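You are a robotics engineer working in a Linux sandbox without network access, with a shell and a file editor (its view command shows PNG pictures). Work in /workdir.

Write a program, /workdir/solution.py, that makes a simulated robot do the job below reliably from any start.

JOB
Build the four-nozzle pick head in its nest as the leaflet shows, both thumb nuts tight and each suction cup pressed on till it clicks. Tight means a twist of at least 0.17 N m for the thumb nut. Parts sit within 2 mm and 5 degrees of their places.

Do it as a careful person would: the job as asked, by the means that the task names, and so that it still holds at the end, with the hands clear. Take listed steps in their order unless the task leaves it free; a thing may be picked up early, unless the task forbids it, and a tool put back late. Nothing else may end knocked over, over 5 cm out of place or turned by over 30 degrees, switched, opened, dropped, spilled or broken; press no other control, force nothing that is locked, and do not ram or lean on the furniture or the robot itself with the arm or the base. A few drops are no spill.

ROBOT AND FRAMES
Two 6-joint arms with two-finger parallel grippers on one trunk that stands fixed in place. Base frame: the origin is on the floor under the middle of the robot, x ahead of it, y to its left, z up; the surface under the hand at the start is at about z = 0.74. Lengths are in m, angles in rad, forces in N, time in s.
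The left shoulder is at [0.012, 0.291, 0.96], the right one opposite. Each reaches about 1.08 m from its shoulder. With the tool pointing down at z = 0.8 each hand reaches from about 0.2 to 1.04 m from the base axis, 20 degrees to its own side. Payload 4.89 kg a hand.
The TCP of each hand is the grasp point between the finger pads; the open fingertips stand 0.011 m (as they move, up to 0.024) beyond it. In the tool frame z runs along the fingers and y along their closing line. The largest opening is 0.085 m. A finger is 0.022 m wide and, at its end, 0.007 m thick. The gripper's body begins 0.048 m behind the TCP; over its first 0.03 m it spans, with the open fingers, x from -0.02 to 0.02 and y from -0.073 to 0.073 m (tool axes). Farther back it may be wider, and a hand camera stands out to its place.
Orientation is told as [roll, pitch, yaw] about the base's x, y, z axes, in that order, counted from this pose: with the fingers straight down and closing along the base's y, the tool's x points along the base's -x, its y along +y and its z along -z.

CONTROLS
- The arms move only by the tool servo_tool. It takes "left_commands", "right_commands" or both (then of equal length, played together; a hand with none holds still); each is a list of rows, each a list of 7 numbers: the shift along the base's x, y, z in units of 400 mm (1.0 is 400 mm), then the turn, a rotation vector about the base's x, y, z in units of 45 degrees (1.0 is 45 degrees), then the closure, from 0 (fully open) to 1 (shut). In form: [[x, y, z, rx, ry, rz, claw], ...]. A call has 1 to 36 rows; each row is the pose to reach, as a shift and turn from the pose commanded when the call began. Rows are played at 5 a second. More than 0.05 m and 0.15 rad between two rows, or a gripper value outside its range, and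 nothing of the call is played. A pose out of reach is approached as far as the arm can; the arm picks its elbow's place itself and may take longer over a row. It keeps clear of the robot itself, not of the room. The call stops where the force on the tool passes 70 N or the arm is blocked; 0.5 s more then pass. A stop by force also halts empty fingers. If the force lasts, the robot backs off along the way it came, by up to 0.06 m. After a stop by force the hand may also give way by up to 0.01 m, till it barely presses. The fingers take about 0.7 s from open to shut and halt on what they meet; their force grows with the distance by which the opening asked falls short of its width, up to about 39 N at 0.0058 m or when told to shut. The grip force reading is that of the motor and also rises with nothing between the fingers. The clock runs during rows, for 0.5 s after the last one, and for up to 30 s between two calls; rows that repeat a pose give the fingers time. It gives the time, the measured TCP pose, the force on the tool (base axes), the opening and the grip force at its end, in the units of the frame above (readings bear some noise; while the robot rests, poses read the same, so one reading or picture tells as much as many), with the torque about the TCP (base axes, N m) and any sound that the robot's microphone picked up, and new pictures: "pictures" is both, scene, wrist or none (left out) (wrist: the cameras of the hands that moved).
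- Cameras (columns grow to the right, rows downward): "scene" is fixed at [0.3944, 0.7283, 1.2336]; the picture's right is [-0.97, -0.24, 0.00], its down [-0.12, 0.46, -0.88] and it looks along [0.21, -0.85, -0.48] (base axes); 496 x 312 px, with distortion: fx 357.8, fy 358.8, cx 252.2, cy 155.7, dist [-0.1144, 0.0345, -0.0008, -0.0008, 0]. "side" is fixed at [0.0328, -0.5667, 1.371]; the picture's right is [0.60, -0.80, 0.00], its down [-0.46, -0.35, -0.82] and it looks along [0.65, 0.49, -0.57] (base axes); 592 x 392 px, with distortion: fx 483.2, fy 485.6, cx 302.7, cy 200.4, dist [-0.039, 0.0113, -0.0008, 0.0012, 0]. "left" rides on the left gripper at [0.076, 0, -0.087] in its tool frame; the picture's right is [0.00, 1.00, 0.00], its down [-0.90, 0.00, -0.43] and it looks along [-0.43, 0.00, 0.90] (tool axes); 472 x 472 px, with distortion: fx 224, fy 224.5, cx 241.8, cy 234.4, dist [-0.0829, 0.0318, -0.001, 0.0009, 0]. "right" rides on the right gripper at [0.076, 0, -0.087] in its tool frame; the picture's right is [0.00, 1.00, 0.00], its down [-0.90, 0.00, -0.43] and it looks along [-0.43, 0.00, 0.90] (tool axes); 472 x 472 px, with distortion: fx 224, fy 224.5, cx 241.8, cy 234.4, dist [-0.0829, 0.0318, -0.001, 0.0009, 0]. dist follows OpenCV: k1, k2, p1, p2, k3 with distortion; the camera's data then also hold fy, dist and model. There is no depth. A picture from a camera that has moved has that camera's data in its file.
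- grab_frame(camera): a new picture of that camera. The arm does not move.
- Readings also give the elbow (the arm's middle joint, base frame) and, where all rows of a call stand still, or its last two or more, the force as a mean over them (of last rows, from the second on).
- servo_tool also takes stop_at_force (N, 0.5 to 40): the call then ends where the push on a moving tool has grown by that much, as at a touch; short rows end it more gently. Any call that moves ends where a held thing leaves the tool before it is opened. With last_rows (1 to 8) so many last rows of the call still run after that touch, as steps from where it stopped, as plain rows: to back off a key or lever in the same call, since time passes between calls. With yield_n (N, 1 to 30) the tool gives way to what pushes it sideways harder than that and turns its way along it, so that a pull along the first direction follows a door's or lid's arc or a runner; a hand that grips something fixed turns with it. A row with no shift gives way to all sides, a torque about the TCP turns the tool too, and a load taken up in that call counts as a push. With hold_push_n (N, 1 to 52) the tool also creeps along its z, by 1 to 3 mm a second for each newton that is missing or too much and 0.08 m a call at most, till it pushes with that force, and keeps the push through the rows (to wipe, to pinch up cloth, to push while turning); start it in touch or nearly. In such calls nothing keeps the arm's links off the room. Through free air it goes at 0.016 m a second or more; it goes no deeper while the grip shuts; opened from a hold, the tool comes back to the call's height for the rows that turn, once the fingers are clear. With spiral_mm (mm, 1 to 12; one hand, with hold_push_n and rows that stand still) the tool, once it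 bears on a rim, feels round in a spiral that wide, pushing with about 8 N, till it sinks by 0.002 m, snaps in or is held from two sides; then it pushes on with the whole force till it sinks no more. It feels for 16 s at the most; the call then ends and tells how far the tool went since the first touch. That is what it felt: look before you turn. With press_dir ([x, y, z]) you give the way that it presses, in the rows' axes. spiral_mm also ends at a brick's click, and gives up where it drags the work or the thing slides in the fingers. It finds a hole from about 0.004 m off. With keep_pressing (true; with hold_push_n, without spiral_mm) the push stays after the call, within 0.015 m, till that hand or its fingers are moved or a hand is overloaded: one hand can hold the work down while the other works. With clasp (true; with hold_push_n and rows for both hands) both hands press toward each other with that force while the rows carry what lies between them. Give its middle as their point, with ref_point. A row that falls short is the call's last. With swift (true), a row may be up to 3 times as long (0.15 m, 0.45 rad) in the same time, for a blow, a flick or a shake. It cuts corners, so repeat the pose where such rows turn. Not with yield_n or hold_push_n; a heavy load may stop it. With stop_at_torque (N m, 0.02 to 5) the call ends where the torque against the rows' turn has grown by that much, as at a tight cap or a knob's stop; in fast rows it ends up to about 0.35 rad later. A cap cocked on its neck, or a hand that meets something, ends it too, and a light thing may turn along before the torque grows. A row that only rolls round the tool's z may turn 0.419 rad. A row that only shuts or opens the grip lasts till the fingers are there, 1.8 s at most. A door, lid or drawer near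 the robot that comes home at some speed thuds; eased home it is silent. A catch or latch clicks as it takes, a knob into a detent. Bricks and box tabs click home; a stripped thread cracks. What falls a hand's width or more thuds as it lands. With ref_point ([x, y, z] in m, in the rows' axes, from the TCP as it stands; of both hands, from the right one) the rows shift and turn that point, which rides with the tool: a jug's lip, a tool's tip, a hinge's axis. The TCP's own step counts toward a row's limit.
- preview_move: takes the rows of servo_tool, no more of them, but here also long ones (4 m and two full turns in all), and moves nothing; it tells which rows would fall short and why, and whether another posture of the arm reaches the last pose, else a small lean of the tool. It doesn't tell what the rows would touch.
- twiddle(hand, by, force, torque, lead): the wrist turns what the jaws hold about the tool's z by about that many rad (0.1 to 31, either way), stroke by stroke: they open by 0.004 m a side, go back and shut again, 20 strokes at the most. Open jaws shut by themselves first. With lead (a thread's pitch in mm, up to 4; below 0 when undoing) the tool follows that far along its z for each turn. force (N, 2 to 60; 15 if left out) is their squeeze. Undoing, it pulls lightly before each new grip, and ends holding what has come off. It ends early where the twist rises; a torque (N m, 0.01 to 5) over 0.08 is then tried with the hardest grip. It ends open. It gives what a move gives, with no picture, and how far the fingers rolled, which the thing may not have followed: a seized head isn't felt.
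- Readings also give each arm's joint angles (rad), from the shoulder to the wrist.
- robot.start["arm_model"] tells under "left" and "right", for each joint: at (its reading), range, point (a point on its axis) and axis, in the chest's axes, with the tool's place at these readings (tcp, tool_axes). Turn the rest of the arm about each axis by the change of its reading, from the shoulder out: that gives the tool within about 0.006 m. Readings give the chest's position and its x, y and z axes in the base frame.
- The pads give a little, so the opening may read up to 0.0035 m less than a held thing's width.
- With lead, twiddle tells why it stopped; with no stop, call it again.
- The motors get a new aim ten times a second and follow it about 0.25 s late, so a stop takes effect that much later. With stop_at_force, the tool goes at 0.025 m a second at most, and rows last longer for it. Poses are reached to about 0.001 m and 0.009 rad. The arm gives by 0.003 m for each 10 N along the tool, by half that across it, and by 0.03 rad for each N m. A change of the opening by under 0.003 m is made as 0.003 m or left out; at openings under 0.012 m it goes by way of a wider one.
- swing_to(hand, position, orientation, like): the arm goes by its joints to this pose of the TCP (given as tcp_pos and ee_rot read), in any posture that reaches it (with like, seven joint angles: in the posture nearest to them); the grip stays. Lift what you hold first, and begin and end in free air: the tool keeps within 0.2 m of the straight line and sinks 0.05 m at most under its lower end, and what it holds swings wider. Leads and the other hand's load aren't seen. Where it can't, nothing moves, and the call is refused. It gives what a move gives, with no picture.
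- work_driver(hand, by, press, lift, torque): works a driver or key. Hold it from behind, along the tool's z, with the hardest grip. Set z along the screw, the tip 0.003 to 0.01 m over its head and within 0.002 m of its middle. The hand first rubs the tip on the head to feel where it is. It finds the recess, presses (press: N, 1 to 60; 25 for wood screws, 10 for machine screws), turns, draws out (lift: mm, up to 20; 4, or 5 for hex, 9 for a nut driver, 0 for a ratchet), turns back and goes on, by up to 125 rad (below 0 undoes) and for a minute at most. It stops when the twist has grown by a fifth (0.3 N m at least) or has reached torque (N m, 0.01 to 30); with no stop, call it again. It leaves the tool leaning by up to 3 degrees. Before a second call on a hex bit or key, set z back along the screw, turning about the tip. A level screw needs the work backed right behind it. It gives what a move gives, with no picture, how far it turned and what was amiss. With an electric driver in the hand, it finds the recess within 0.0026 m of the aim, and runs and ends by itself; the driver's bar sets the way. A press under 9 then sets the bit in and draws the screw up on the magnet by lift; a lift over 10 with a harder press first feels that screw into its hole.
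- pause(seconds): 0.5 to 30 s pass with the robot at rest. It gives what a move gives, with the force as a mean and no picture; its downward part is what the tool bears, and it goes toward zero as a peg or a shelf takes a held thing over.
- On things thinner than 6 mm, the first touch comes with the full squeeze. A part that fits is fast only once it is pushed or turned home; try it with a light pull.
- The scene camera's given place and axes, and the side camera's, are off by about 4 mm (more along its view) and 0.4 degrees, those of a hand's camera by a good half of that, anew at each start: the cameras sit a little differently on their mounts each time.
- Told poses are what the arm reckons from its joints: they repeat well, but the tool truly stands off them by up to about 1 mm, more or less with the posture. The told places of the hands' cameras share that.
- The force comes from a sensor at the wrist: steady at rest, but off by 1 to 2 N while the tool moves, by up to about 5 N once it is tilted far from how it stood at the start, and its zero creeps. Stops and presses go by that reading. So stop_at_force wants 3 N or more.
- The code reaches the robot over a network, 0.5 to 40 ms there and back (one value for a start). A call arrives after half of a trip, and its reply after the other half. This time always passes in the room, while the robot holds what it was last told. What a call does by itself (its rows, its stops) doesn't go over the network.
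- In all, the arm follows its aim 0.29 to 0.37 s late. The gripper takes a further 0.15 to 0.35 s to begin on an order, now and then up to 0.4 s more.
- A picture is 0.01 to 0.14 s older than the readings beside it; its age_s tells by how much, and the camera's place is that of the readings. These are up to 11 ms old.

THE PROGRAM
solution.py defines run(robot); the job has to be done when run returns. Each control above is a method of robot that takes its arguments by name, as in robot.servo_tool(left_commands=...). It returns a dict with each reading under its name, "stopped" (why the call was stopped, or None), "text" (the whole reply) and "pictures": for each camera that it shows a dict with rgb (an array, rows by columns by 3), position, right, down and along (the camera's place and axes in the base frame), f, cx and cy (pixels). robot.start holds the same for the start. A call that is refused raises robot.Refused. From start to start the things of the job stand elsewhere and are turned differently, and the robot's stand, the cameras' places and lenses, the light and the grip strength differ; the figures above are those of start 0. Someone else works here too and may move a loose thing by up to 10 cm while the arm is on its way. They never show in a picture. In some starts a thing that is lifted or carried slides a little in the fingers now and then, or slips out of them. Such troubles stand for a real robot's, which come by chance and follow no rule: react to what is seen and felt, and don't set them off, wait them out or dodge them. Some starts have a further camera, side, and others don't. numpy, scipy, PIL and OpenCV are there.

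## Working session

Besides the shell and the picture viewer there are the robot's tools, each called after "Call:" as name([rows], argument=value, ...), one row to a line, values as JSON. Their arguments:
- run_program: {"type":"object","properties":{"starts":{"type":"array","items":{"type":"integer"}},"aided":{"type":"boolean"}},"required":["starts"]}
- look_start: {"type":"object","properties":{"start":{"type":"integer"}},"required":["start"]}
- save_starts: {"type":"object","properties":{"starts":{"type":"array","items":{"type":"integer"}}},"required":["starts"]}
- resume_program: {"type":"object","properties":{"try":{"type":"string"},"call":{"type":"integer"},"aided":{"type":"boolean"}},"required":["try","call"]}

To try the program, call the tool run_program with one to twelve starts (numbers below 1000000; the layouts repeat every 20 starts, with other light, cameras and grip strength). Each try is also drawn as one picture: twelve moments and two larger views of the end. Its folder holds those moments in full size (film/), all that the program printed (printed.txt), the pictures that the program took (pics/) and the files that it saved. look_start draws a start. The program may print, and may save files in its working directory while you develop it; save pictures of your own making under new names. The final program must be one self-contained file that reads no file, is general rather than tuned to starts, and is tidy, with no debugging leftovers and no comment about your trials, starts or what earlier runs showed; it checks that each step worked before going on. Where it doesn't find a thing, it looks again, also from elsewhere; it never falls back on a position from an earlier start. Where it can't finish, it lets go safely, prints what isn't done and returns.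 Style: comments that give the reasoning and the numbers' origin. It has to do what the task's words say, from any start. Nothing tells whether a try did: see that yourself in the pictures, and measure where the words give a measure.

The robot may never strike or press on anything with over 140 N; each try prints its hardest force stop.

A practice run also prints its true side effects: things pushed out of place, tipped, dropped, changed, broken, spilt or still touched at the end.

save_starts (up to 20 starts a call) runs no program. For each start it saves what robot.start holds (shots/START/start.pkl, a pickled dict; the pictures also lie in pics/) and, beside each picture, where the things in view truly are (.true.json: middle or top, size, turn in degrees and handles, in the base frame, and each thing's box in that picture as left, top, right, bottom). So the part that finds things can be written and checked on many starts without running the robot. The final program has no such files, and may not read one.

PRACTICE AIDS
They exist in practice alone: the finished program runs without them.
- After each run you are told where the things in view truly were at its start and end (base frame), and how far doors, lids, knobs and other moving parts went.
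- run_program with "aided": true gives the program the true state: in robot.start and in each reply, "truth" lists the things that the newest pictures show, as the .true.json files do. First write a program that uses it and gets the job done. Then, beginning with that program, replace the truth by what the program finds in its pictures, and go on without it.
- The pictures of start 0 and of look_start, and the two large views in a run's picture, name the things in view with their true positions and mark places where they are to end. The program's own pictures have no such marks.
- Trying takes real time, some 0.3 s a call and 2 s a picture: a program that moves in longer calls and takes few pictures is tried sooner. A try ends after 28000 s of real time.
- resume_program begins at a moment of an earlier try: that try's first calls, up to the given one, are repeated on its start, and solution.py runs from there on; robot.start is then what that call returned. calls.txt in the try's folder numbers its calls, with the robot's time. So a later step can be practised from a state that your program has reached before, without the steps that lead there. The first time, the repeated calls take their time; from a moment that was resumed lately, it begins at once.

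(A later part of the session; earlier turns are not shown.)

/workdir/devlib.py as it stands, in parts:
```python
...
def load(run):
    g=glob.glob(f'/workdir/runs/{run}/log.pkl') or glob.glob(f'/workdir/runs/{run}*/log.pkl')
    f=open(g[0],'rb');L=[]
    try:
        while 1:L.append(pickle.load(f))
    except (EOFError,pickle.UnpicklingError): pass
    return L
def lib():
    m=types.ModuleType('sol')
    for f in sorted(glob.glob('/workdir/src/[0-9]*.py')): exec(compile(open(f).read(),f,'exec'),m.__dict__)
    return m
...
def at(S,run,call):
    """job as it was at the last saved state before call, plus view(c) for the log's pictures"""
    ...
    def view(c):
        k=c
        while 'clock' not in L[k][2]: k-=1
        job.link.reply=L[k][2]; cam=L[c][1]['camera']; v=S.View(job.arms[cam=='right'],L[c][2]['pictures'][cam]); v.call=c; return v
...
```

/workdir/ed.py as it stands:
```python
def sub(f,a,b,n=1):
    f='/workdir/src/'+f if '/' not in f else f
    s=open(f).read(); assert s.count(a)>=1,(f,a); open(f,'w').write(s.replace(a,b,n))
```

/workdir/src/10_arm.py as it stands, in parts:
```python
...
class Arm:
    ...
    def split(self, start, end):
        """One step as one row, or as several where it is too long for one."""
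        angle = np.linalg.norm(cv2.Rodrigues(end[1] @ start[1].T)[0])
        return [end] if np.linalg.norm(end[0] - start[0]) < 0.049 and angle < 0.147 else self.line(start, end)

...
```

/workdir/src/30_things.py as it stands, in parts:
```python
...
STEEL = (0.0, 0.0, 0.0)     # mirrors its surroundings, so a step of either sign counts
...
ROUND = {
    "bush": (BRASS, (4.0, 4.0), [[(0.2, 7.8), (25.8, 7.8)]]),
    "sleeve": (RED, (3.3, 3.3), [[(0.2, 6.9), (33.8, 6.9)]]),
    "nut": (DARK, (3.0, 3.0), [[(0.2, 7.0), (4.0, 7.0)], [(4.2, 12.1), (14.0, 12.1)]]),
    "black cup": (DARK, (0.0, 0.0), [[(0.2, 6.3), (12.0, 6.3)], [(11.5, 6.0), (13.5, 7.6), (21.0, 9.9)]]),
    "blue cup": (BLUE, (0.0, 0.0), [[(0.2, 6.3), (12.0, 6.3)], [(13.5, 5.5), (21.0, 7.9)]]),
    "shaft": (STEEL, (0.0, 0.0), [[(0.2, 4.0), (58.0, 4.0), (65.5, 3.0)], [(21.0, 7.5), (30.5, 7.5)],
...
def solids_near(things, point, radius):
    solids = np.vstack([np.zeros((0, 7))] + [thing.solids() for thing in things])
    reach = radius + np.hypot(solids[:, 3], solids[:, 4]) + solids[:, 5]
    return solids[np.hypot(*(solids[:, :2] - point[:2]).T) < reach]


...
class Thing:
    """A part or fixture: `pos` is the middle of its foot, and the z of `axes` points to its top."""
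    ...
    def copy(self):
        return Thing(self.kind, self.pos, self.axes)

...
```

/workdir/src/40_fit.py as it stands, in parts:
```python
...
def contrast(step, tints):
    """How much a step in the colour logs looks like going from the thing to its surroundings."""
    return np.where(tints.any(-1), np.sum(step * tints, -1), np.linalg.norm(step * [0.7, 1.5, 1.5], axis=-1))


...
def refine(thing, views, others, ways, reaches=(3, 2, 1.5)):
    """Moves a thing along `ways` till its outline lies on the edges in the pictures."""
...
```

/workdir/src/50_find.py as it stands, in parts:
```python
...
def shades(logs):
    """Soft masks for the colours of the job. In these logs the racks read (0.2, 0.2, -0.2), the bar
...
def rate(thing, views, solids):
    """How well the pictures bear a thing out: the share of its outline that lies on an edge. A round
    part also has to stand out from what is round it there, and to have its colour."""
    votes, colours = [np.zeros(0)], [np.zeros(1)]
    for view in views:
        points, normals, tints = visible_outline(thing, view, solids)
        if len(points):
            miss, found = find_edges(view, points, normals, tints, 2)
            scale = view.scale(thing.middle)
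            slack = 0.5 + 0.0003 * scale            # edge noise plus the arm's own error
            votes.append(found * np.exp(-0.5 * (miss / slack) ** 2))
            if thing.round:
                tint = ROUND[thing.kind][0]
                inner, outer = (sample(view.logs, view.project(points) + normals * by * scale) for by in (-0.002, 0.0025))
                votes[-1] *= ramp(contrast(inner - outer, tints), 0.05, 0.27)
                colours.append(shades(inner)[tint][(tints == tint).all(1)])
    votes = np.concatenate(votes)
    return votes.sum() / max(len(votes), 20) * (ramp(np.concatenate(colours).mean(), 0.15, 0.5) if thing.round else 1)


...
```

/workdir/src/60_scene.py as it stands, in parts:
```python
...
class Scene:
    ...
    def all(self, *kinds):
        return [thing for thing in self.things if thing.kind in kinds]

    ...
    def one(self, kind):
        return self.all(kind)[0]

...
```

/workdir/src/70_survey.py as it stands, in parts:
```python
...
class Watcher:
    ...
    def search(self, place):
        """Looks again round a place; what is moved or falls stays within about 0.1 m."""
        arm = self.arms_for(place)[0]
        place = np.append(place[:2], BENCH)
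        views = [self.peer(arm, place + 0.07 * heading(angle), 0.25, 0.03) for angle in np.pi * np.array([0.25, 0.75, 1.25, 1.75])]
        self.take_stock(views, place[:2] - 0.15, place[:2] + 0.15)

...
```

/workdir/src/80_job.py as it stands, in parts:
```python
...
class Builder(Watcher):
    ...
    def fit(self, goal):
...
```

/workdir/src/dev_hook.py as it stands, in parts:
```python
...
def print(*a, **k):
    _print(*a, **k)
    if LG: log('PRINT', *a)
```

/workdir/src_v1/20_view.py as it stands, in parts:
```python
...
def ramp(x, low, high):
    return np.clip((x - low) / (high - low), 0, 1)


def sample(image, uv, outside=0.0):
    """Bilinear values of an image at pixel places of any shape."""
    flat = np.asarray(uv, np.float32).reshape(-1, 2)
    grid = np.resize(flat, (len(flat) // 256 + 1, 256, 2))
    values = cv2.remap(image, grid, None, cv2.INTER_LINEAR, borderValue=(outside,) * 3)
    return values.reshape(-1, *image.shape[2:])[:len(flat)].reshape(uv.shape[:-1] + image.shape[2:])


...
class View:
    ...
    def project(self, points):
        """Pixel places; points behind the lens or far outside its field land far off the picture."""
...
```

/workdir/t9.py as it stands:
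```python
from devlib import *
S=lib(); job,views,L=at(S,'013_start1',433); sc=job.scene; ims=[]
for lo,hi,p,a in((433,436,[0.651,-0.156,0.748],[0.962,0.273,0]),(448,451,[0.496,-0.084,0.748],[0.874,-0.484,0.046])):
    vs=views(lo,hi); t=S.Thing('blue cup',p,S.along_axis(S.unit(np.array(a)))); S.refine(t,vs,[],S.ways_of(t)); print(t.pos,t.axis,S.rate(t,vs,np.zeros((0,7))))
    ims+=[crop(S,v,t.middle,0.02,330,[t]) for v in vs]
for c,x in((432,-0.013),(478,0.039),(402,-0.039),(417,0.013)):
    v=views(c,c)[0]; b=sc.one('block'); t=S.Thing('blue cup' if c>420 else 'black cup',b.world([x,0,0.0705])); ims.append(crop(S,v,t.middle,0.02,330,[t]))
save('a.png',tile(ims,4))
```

```bash
cd /workdir; cat > tx.py <<'EOF'
from devlib import *
import sys
L=load(sys.argv[1]); lo,hi=map(int,sys.argv[2].split('-'))
for c in range(lo,hi+1):
    n,kw,o=L[c]
    if 'clock' not in o: print(c,n); continue
    side='left' if 'left_commands' in kw or kw.get('hand')=='left' or kw.get('camera')=='left' else 'right'
    t=o['text'].split('\n'); i=[k for k,l in enumerate(t) if l.startswith('chest axes')][0]
    print(c,n[:5],o['clock'],side[0],len(kw.get(side+'_commands',[])),{k:v for k,v in kw.items() if 'commands' not in k},o[side+'_tcp_pos'],o[side+'_ee_rot'],'F',o[side+'_contact_force'],'T',o[side+'_wrist_torque'],o[side+'_finger_gap'],' / '.join(t[i+1:])[:260])
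    if len(sys.argv)>3 and isinstance(o.get('truth'),list): print('     ',[(x['name'][:8],x['centre'],x['tilt'],x['yaw']) for x in o['truth'] if sys.argv[3] in x['name']])
EOF
python3 tx.py 013_start9 251-259 | cut -c1-520; python3 tx.py 013_start9 99-102 | cut -c1-520;  python3 tx.py 013_start0 244-247 | cut -c1-520
```

```text
251 servo 336.6 l 13 {} [0.6051, 0.0401, 0.8622] [0.0, 0.0, -1.571] F [-1.1, -0.1, -1.4] T [0.02, -0.18, -0.01] 0.026 
252 grab_frame
253 servo 337.5 l 1 {'stop_at_force': 5.0} [0.606, 0.0381, 0.858] [0.0, 0.0, -1.571] F [-0.7, 0.7, -2.0] T [-0.08, -0.13, 0.0] 0.026 
254 servo 338.9 l 1 {'stop_at_force': 5.0} [0.6067, 0.0393, 0.8473] [0.0, 0.0, -1.571] F [0.0, 0.0, -1.2] T [0.02, -0.02, -0.01] 0.026 stopped in row 1 (left hand): the force on the tool changed by as much as was asked; the commanded pose now lies on the row's line, as far along as the tool got
255 servo 356.1 l 2 {'hold_push_n': 8, 'spiral_mm': 4, 'press_dir': [0.0, 0.0, -1.0]} [0.5976, 0.0404, 0.8343] [0.018, -0.01, -1.567] F [4.1, -11.3, 5.3] T [0.0, -0.21, -0.12] 0.026 
256 servo 357.1 l 1 {'stop_at_force': 5.0} [0.5981, 0.0403, 0.8339] [0.021, -0.016, -1.567] F [1.6, -1.2, -1.0] T [-0.09, -0.08, -0.03] 0.026 stopped in row 1 (left hand): the force on the tool changed by as much as was asked; the commanded pose now lies on the row's line, as far along as the tool got
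257 servo 358.3 l 1 {} [0.5979, 0.0408, 0.8335] [0.021, -0.014, -1.567] F [1.7, 1.0, -2.0] T [-0.06, -0.04, -0.01] 0.0363 
258 servo 359.3 l 2 {} [0.5977, 0.0408, 0.8642] [0.021, -0.016, -1.567] F [-1.1, -0.3, -1.0] T [0.05, -0.18, -0.03] 0.0363 
259 grab_frame
99 servo 131.0 l 1 {'stop_at_force': 5.0} [0.6056, 0.0266, 0.8185] [-0.002, -0.001, -1.573] F [-0.5, -0.5, -0.5] T [0.09, -0.08, 0.01] 0.0161 
100 servo 132.1 l 1 {'stop_at_force': 5.0} [0.6063, 0.0268, 0.8138] [-0.002, -0.001, -1.573] F [-0.6, -0.2, -0.2] T [0.05, -0.11, -0.01] 0.0161 stopped in row 1 (left hand): the force on the tool changed by as much as was asked; the commanded pose now lies on the row's line, as far along as the tool got
101 servo 139.0 l 2 {'hold_push_n': 8, 'spiral_mm': 4, 'press_dir': [0.0, 0.0, -1.0]} [0.6036, 0.0276, 0.8014] [0.021, 0.0, -1.561] F [1.5, -0.6, -0.1] T [0.05, -0.06, 0.0] 0.0161 stopped in row 2 (left hand): it sank and bears again, or is held from two sides; the commanded pose is now the measured one
102 servo 140.1 l 1 {'stop_at_force': 5.0} [0.6037, 0.0276, 0.8012] [0.021, 0.0, -1.561] F [0.4, -0.6, 0.3] T [0.11, -0.03, 0.0] 0.0156 stopped in row 1 (left hand): the force on the tool changed by as much as was asked; the commanded pose now lies on the row's line, as far along as the tool got
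244 servo 360.2 r 1 {'stop_at_force': 5.0} [0.6058, -0.1344, 0.8702] [0.004, 0.002, -1.569] F [0.0, -0.2, 0.4] T [0.01, 0.01, 0.01] 0.0141 
245 servo 361.4 r 2 {'stop_at_force': 5.0} [0.6058, -0.1345, 0.864] [0.002, 0.002, -1.569] F [-0.6, 0.0, -0.4] T [-0.01, -0.09, -0.01] 0.0141 stopped in row 1 (right hand): the force on the tool changed by as much as was asked; the commanded pose now lies on the row's line, as far along as the tool got
246 servo 370.9 r 2 {'hold_push_n': 8, 'spiral_mm': 4, 'press_dir': [0.0, 0.0, -1.0]} [0.605, -0.1371, 0.8161] [0.005, 0.012, -1.567] F [0.0, 0.8, 1.0] T [0.01, 0.02, 0.01] 0.0141 stopped in row 2 (right hand): it sank and bears again, or is held from two sides; the commanded pose is now the measured one
247 servo 371.9 r 1 {'stop_at_force': 5.0} [0.605, -0.1371, 0.8161] [0.005, 0.012, -1.567] F [0.1, 0.3, 0.6] T [0.01, 0.01, 0.0] 0.0141 stopped in row 1 (right hand): the force on the tool changed by as much as was asked; the commanded pose now lies on the row's line, as far along as the tool got
```

```bash
cd /workdir; cat > t13.py <<'EOF'
import re,sys
for run in sys.argv[1:]:
    print('==',run); o=''
    for l in open(f'runs/{run}/dev.txt'):
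        m=re.match(r'#(\d+) \d+s (\w+) ?(.*)',l); v=re.search(r'\[([^\]]*)\]',l)
        f=lambda:' '.join('%5.1f'%float(x) for x in v[1].split())
        if m[2]=='hover': o='%-4s %-16s hov %s %s'%(m[1],re.match(r'.*? (left|right)',m[3])[0],f()[:11],l.split()[-1][:4])
        if m[2]=='grip': o+=' | grip %s'%f()
        if m[2] in('local',): o+=' | loc %s'%f()[:11]
        if m[2] in('lower','touch','spiral') : o+=' | %s %s'%(m[2][:2],f())
        if m[2]=='placed' and 'loc' in o: print(o,'| placed',f()[:11],l.split()[-1][:4])
EOF
python3 t13.py 013_start0 013_start1 013_start9
```

```text
== 013_start0Traceback (most recent call last):
  File "/workdir/t13.py", line 7, in <module>
    if m[2]=='hover': o='%-4s %-16s hov %s %s'%(m[1],re.match(r'.*? (left|right)',m[3])[0],f()[:11],l.split()[-1][:4])
       ~^^^
TypeError: 'NoneType' object is not subscriptable
```

```bash
cd /workdir; sed -i "s/        f=lambda/        if not m: continue\n        f=lambda/" t13.py; python3 t13.py 013_start0 013_start1 013_start9
```

```text
== 013_start0
85   block right      hov   0.3  -0.1 0.93 | grip  -0.5  -0.1   1.1 | loc  -0.0   0.4 | lo   0.3  -0.2   3.2 | placed   0.5   0.6 0.92
98   bush right       hov   0.1   0.1 0.88 | grip  -0.3  -0.3  -0.3 | loc   0.8   0.6 | lo  -0.1   0.1  -0.2 | placed   0.8   0.7 0.92
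111  bush right       hov  -0.4  -0.6 0.87 | grip  -0.2   0.2   0.1 | loc   0.7   0.6 | lo  -0.4   0.1   0.1 | placed   0.5   0.9 0.87
125  bush left        hov   0.1  -0.3 0.90 | grip   0.2   0.0  -0.4 | loc   0.8   0.8 | lo  -0.1  -0.5  -0.1 | placed   0.9   0.3 0.87
158  bush right       hov   0.6   0.1 0.89 | grip  -0.3   0.3   0.2 | loc   0.9   0.7 | lo  -0.4   0.1  -0.1 | placed   0.6   0.7 0.89
171  shaft right      hov   0.2   2.4 0.52 | grip   0.2  -0.5  -0.1 | loc   0.6   0.5 | lo   0.3   0.7   0.1 | placed   0.5  -1.2 0.76
184  shaft right      hov   0.1   0.1 0.66 | grip  -0.1   0.2   0.2 | loc   0.5   0.7 | lo   0.7  -0.3   0.1 | placed   1.0  -0.7 0.78
197  shaft right      hov  -0.1   0.5 0.65 | grip  -0.3  -0.1  -0.1 | loc   0.5   1.1 | lo  -0.4   0.4  -0.1 | placed   0.5  -0.3 0.71
211  shaft left       hov   0.1   1.2 0.63 | grip  -0.5  -0.0  -0.4 | loc   0.8   0.8 | lo  -0.1   0.4  -0.2 | placed   0.7   0.1 0.70
224  sleeve left      hov   0.3  -0.3 0.91 | grip  -0.4  -0.3   0.5 | loc   0.6   0.3 | lo   0.4  -0.4  -0.0 | placed   0.8  -0.0 0.79
238  sleeve right     hov   0.4  -0.3 0.91 | grip   0.3   0.0   0.1 | loc   0.6   1.0 | lo   0.2   0.5  47.9 | sp  -0.6  -2.1  -0.0 | lo  -0.6  -2.1  -0.0 | placed   0.3  -0.7 0.82
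254  bar right        hov  -0.0   0.2 0.94 | grip  -0.0  -0.7   0.0 | loc   0.0   0.0 | lo   0.4   0.0   0.4 | placed   0.4   0.3 0.65
267  nut right        hov  -0.3   0.8 0.86 | grip  -0.4   0.4   0.9 | loc   0.4   0.4 | to   0.1  -0.2   6.4 | placed   0.0   0.1 0.83
285  nut right        hov  -0.4   0.9 0.89 | grip  -0.2  -0.4  -0.1 | loc   0.7   0.2 | to  -0.1   0.2   6.5 | placed   0.1  -0.4 0.82
303  black cup right  hov   0.2   0.0 0.97 | grip  -0.2  -0.1   0.4 | loc   0.2  -0.3 | to   0.4   0.2   8.6 | placed   0.2  -0.2 0.92
318  black cup right  hov   0.2   0.4 0.98 | grip  -0.1  -0.1  -0.5 | loc   0.6   0.0 | to  -0.1   0.2   8.0 | placed   0.4  -0.4 0.90
333  blue cup right   hov   0.2   0.2 0.96 | grip   0.0   0.2   0.2 | loc   1.0  -0.4 | to   0.1   0.4   7.6 | placed  -1.8  -0.5 0.27
348  blue cup right   hov   0.2  -0.2 0.97 | grip   0.0  -0.0  -0.1 | loc   0.6   0.3 | to   0.5  -0.2   7.1 | placed  -0.2  -0.6 0.21
== 013_start1
63   block left       hov   0.2   0.0 0.96 | grip  -0.3   0.2  -0.1 | loc  -0.1   0.2 | lo  -0.5  -0.2   0.2 | placed  -0.2   0.1 0.95
76   bush left        hov   0.2  -0.2 0.83 | grip   0.1   0.4   0.3 | loc  -0.4  -0.1 | lo  -0.3  -0.2  -0.0 | placed  -0.4   0.1 0.87
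89   bush left        hov  -0.1   0.0 0.79 | grip   0.2   0.2   0.3 | loc  -0.2   0.1 | lo  -0.0  -0.2  -0.3 | placed   0.1  -0.4 0.89
182  bush left        hov  -0.2   0.4 0.86 | grip   0.3  -0.1   0.3 | loc  -0.4   0.2 | lo   0.0  -0.1   0.2 | placed  -0.2   0.2 0.87
212  bush right       hov  -0.4   0.3 0.74 | grip  -0.8   0.2  -0.3 | loc  -0.7   0.5 | lo   0.2  -0.5  -0.2 | placed  -0.4  -0.0 0.75
227  shaft left       hov   0.2   1.1 0.53 | grip   0.3  -0.2  -0.7 | loc  -0.2   0.5 | lo   0.0  -0.2   0.2 | placed  -0.6  -1.6 0.76
240  shaft left       hov   0.1   0.4 0.68 | grip   0.1  -0.5   0.2 | loc  -0.0   0.2 | lo  -0.4   0.4  -0.1 | placed  -0.2  -0.7 0.84
253  shaft left       hov   0.0   0.4 0.66 | grip   0.3  -0.3  -0.0 | loc   0.1   0.2 | lo   0.0  -0.2  -0.0 | placed  -0.1   0.6 0.69
266  shaft left       hov   0.1   0.3 0.63 | grip   0.0  -0.2   0.1 | loc  -0.2  -0.1 | lo   0.6   0.2   0.0 | placed   0.2  -0.2 0.71
279  sleeve left      hov   0.5  -0.8 0.87 | grip  -0.5  -0.2  -0.7 | loc  -0.2   0.2 | lo   0.4  -0.6   0.1 | placed   0.2  -0.3 0.67
326  sleeve right     hov  -1.0   1.1 0.90 | grip   0.2  -0.2   0.1 | loc   0.0  -0.1 | lo   0.3   0.5  -0.1 | placed   0.4  -0.4 0.88
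340  bar left         hov   0.2   0.1 0.92 | grip   0.3  -0.1  -0.3 | loc  -0.5  -0.3 | lo   0.3   0.2   2.8 | placed   0.2  -0.1 0.66
353  nut left         hov  -0.4   0.3 0.84 | grip  -0.4  -0.3  -0.5 | loc   0.0   0.3 | to  -0.2   0.2   6.7 | placed   0.8  -0.1 0.70
372  nut right        hov  -0.1  -0.2 0.95 | grip  -0.7   0.1   0.0 | loc   0.2   0.3 | to  -0.1  -0.5   6.3 | placed   0.2  -0.1 0.84
390  black cup right  hov  -0.0  -0.2 0.98 | grip  -0.1   0.1   0.2 | loc  -0.3  -0.3 | to   0.1  -0.3   8.2 | placed  -0.1  -0.1 0.81
405  black cup right  hov  -0.3  -0.2 0.98 | grip   0.2   0.3   0.6 | loc   0.3   0.4 | to  -0.5   0.0   7.3 | placed   0.2  -0.2 0.81
420  blue cup right   hov  -0.3  -0.5 0.95 | grip   0.0  -0.2   0.5 | loc   0.7   1.3 | to   0.5  -0.9   9.8 | placed  -2.0  -0.5 0.34
466  blue cup right   hov  -0.8  -0.2 0.96 | grip   0.6   0.2  -0.4 | loc   0.7  -0.2 | to   0.2   0.7   8.3 | placed  -1.8   0.2 0.37
== 013_start9
52   block left       hov  -0.1  -0.1 0.96 | grip   0.4   0.3   0.2 | loc  -0.3   0.1 | lo   0.4  -0.0   0.1 | placed   0.0  -0.0 0.96
65   bush left        hov  -0.3   0.0 0.86 | grip  -0.2   0.1   0.8 | loc  -0.0   0.0 | lo   0.1  -0.2  -0.1 | placed  -0.1  -0.2 0.89
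79   bush left        hov   0.0  -0.3 0.81 | grip  -0.1   0.5  -0.1 | loc   0.5   0.0 | lo  -0.1  -0.5   3.8 | placed   0.2   0.2 0.88
93   bush left        hov   0.5  -0.1 0.89 | grip  -0.1   0.1  -0.5 | loc   0.5  -0.0 | lo   0.6  -0.5  12.7 | sp  -2.1   0.3   0.3 | lo  -2.0   0.3   0.1 | placed  -0.4   0.2 0.88
124  bush left        hov   0.3  -0.2 0.91 | grip  -0.3   0.0  -0.1 | loc  -0.3   0.6 | lo  -0.1   0.2  -0.1 | placed  -0.3   0.8 0.88
137  shaft left       hov  -0.2   0.5 0.59 | grip   0.6  -0.1   0.3 | loc  -0.0   0.9 | lo   0.3  -0.3  -0.1 | placed  -0.4  -0.7 0.71
150  shaft left       hov   0.0   0.5 0.64 | grip  -0.4  -0.3   0.4 | loc   0.0   0.7 | lo   0.4   0.4  -0.1 | placed   0.4   1.0 0.72
163  shaft left       hov  -0.1   0.3 0.66 | grip   0.4   0.0   0.2 | loc  -0.2   0.8 | lo   0.0   0.4   0.1 | placed  -0.5  -0.3 0.66
206  shaft left       hov  -0.4  -0.6 0.70 | grip  -0.2  -0.1   0.2 | loc  -0.6   0.4 | lo   0.2  -0.4   0.1 | placed  -0.8   1.1 0.79
219  sleeve left      hov  -0.2   0.6 0.91 | grip   0.0   0.1  -0.1 | loc  -0.3   0.4 | lo  -0.0  -0.1  -0.1 | placed  -0.4   0.3 0.84
233  sleeve right     hov  -0.1   0.3 0.89 | grip   0.1   0.1  -0.1 | loc  -0.3   0.1 | lo   0.2   0.2  -0.2 | placed   0.0   0.4 0.88
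247  bar left         hov   0.4  -0.3 0.96 | grip  -0.1  -0.1  -0.8 | loc   0.7  -2.8 | lo   0.9   0.4  14.9 | sp  -8.2   1.5   1.9 | lo  -7.7   1.4   1.5 | placed   0.7   0.8 0.73
262  nut left         hov   0.1  -0.3 0.93 | grip   0.0  -0.3  -0.5 | loc   0.8   0.4 | to  -0.7  -0.3   6.3 | placed   0.8   0.5 0.77
281  nut right        hov  -0.1   0.1 0.87 | grip   0.2  -0.2  -0.1 | loc   0.3   1.5 | to   0.0  -0.5   6.1 | placed  -0.0  -0.3 0.83
299  black cup right  hov  -0.2  -0.5 0.96 | grip  -0.1   0.2   0.4 | loc   0.2   0.2 | to   0.4   0.5   8.4 | placed   0.0  -0.2 0.87
314  black cup right  hov   0.2  -0.4 0.95 | grip   0.1   1.0   0.4 | loc   0.3   0.4 | to  -0.6   0.2   7.2 | placed   0.2  -0.2 0.83
329  blue cup right   hov   0.0  -0.3 0.93 | grip  -0.3  -0.0   0.5 | loc  -0.1   2.2 | to   0.4  -0.2   6.8 | placed   1.2  -0.9 0.24
347  blue cup left    hov  -0.2   0.3 0.95 | grip   0.0   0.2  -0.0 | loc  -0.6   1.0 | to   0.3   0.2   8.5 | placed  -0.1   0.9 0.47
```

```bash
cd /workdir; python3 - <<'EOF'
from ed import sub
sub('30_things.py','[[(0.2, 6.3), (12.0, 6.3)], [(13.5, 5.5), (21.0, 7.9)]]','[[(0.2, 6.0), (10.0, 6.0), (11.5, 5.2)], [(10.0, 5.2), (15.5, 5.2)],\n                                    [(15.0, 5.1), (20.0, 7.8), (21.0, 7.8)]]')
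sub('50_find.py','''            if thing.round:
                tint = ROUND[thing.kind][0]
                inner, outer = (sample(view.logs, view.project(points) + normals * by * scale) for by in (-0.002, 0.0025))
                votes[-1] *= ramp(contrast(inner - outer, tints), 0.05, 0.27)
                colours.append(shades(inner)[tint][(tints == tint).all(1)])''','''            if thing.round:
                tint = ROUND[thing.kind][0]
                inner, outer = (sample(view.logs, view.project(points) + normals * by * scale) for by in (-0.002, 0.0025))
                votes[-1] *= ramp(contrast(inner - outer, tints), 0.05, 0.27) if tint != STEEL else 1
                colours.append(shades(inner)[tint][(tints == tint).all(1)])''')
EOF
python3 t9.py
cat > t14.py <<'EOF'
from devlib import *
import re,sys
S=lib()
for run in sys.argv[1:]:
    print('==',run); loc=False; est=None
    for l in open(f'runs/{run}/dev.txt'):
        m=re.match(r'#(\d+) \d+s (\w+) ?(.*)',l)
        if not m: continue
        c=int(m[1])
        if m[2]=='hover': loc=False
        if m[2]=='local': loc=True
        if m[2]=='placed' and loc:
            job,views,L=at(S,run,c+2); sc=job.scene; fit=[t for t in sc.things if t.fitted]
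            if not fit or fit[-1].kind not in m[3]: continue
            t=fit[-1]; v=views(c,c)[0]; b=sc.one('block')
            q=S.refine(b.copy(),[v],S.solids_near([x for x in sc.things if x is not b],b.pos,0.15),S.FLAT); d=q.pos-b.pos
            if not sc.one('bar').fitted: est=d if est is None else (est+d)/2
            sol=S.solids_near([x for x in sc.things if x is not t],t.pos,0.12); o=[]
            for dz in(0,2,4,6,9,13): o.append(S.rate(S.Thing(t.kind,t.pos+est+S.UP*dz/1000,t.axes),[v],sol))
            print(c,'%-9s %-5s'%(t.kind,v.arm.side),(d*1000).round(2)[:2],'%.4f'%(q.yaw-b.yaw),np.round(o,2))
EOF
python3 t14.py 013_start0 013_start1 013_start9
```

```text
[ 0.6512 -0.1555  0.7479] [0.962  0.2712 0.0313] 0.7564292475180391
[ 0.4956 -0.0841  0.7491] [ 0.8706 -0.4881  0.0622] 0.8327317608888366
== 013_start0
95 block     right [0.51 0.63] -0.0004 [0.92 0.69 0.48 0.32 0.15 0.05]
108 bush      right [0.5  0.69] -0.0025 [0.84 0.51 0.28 0.27 0.27 0.34]
121 bush      right [0.6  0.75] -0.0021 [0.86 0.43 0.23 0.27 0.23 0.25]
135 bush      left  [0.57 0.41] -0.0027 [0.83 0.57 0.31 0.28 0.27 0.33]
168 bush      right [0.83 0.73] 0.0013 [0.86 0.5  0.24 0.29 0.27 0.3 ]
181 shaft     right [0.38 0.58] -0.0029 [0.64 0.69 0.73 0.62 0.41 0.53]
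194 shaft     right [0.65 0.53] 0.0022 [0.62 0.64 0.64 0.56 0.53 0.52]
207 shaft     right [0.94 0.72] 0.0019 [0.68 0.63 0.62 0.5  0.4  0.43]
221 shaft     left  [0.55 0.57] -0.0017 [0.7  0.62 0.59 0.5  0.33 0.32]
234 sleeve    left  [1.07 0.41] 0.0065 [0.73 0.62 0.49 0.42 0.38 0.36]
250 sleeve    right [ 0.41 -0.3 ] -0.0009 [0.67 0.64 0.53 0.41 0.31 0.31]
264 bar       right [ 0.04 -0.01] -0.0073 [0.66 0.48 0.34 0.28 0.25 0.13]
282 nut       right [-0.01 -0.25] 0.0038 [0.72 0.47 0.23 0.15 0.1  0.11]
300 nut       right [-0.34 -0.05] -0.0006 [0.67 0.57 0.35 0.2  0.15 0.13]
315 black cup right [-0.41 -0.1 ] -0.0036 [0.74 0.62 0.32 0.25 0.14 0.04]
330 black cup right [ 0.61 -0.04] 0.0061 [0.8  0.74 0.38 0.28 0.13 0.06]
345 blue cup  right [ 0.81 -0.17] 0.0069 [0.12 0.09 0.03 0.05 0.08 0.09]
360 blue cup  right [ 0.19 -0.01] 0.0020 [0.15 0.16 0.16 0.14 0.14 0.12]
== 013_start1
73 block     left  [-0.22  0.07] -0.0022 [0.95 0.7  0.45 0.33 0.14 0.05]
86 bush      left  [-0.18  0.13] -0.0023 [0.88 0.55 0.33 0.39 0.32 0.35]
99 bush      left  [ 0.02 -0.27] -0.0024 [0.82 0.52 0.34 0.33 0.31 0.44]
192 bush      left  [-0.2   0.36] -0.0027 [0.86 0.53 0.3  0.27 0.25 0.29]
222 bush      right [-0.2  -0.32] -0.0014 [0.72 0.58 0.36 0.28 0.18 0.36]
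237 shaft     left  [-0.14  0.26] 0.0030 [0.53 0.58 0.62 0.64 0.51 0.47]
250 shaft     left  [0.13 0.21] 0.0015 [0.72 0.76 0.71 0.64 0.49 0.58]
263 shaft     left  [-0.21  0.25] -0.0022 [0.69 0.72 0.66 0.65 0.43 0.41]
276 shaft     left  [-0.45 -0.12] -0.0023 [0.64 0.6  0.55 0.47 0.35 0.35]
289 sleeve    left  [0.85 0.26] 0.0099 [0.59 0.49 0.34 0.3  0.23 0.29]
336 sleeve    right [ 0.47 -0.59] -0.0020 [0.85 0.64 0.47 0.44 0.34 0.33]
350 bar       left  [ 0.63 -0.  ] 0.0009 [0.64 0.54 0.4  0.36 0.3  0.15]
368 nut       left  [-0.41  0.9 ] -0.0070 [0.63 0.49 0.29 0.23 0.28 0.18]
387 nut       right [-0.45  0.29] 0.0017 [0.83 0.48 0.27 0.21 0.25 0.12]
402 black cup right [-0.03  0.12] 0.0054 [0.66 0.41 0.25 0.24 0.16 0.06]
417 black cup right [ 0.09 -0.01] 0.0071 [0.64 0.4  0.23 0.25 0.13 0.04]
432 blue cup  right [-0.02  0.12] 0.0028 [0.13 0.07 0.01 0.07 0.05 0.04]
478 blue cup  right [ 0.35 -0.02] 0.0024 [0.26 0.25 0.24 0.2  0.13 0.1 ]
== 013_start9
62 block     left  [ 0.01 -0.02] 0.0006 [0.96 0.71 0.45 0.31 0.13 0.03]
75 bush      left  [0.12 0.04] 0.0006 [0.87 0.51 0.31 0.35 0.3  0.35]
90 bush      left  [0.48 0.17] -0.0025 [0.85 0.47 0.31 0.24 0.25 0.32]
105 bush      left  [-0.4  0.4] -0.0021 [0.86 0.53 0.32 0.3  0.26 0.33]
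134 bush      left  [-0.3  0.9] -0.0010 [0.85 0.48 0.28 0.3  0.28 0.32]
147 shaft     left  [-0.16  0.89] 0.0036 [0.62 0.68 0.6  0.55 0.47 0.54]
160 shaft     left  [-0.17  0.26] -0.0002 [0.62 0.58 0.57 0.54 0.51 0.56]
173 shaft     left  [-0.29  0.74] 0.0002 [0.61 0.61 0.61 0.44 0.46 0.39]
216 shaft     left  [-0.39  0.31] 0.0003 [0.65 0.63 0.62 0.6  0.44 0.5 ]
229 sleeve    left  [-0.5   0.78] -0.0019 [0.8  0.5  0.38 0.38 0.34 0.41]
243 sleeve    right [0.51 0.42] -0.0128 [0.85 0.67 0.46 0.44 0.42 0.37]
259 bar       left  [-0.27  0.53] -0.0022 [0.52 0.41 0.35 0.34 0.32 0.2 ]
277 nut       left  [-0.3   0.93] -0.0013 [0.63 0.77 0.41 0.27 0.16 0.12]
296 nut       right [ 0.01 -0.28] -0.0067 [0.59 0.49 0.27 0.16 0.11 0.09]
311 black cup right [-0.5  -0.21] -0.0099 [0.75 0.77 0.36 0.29 0.12 0.05]
326 black cup right [ 0.44 -0.01] -0.0041 [0.73 0.76 0.39 0.26 0.15 0.05]
341 blue cup  right [ 0.38 -0.05] -0.0012 [0.14 0.19 0.09 0.09 0.07 0.05]
359 blue cup  left  [ 1.04 -0.09] -0.0136 [0.28 0.31 0.3  0.29 0.25 0.13]
```

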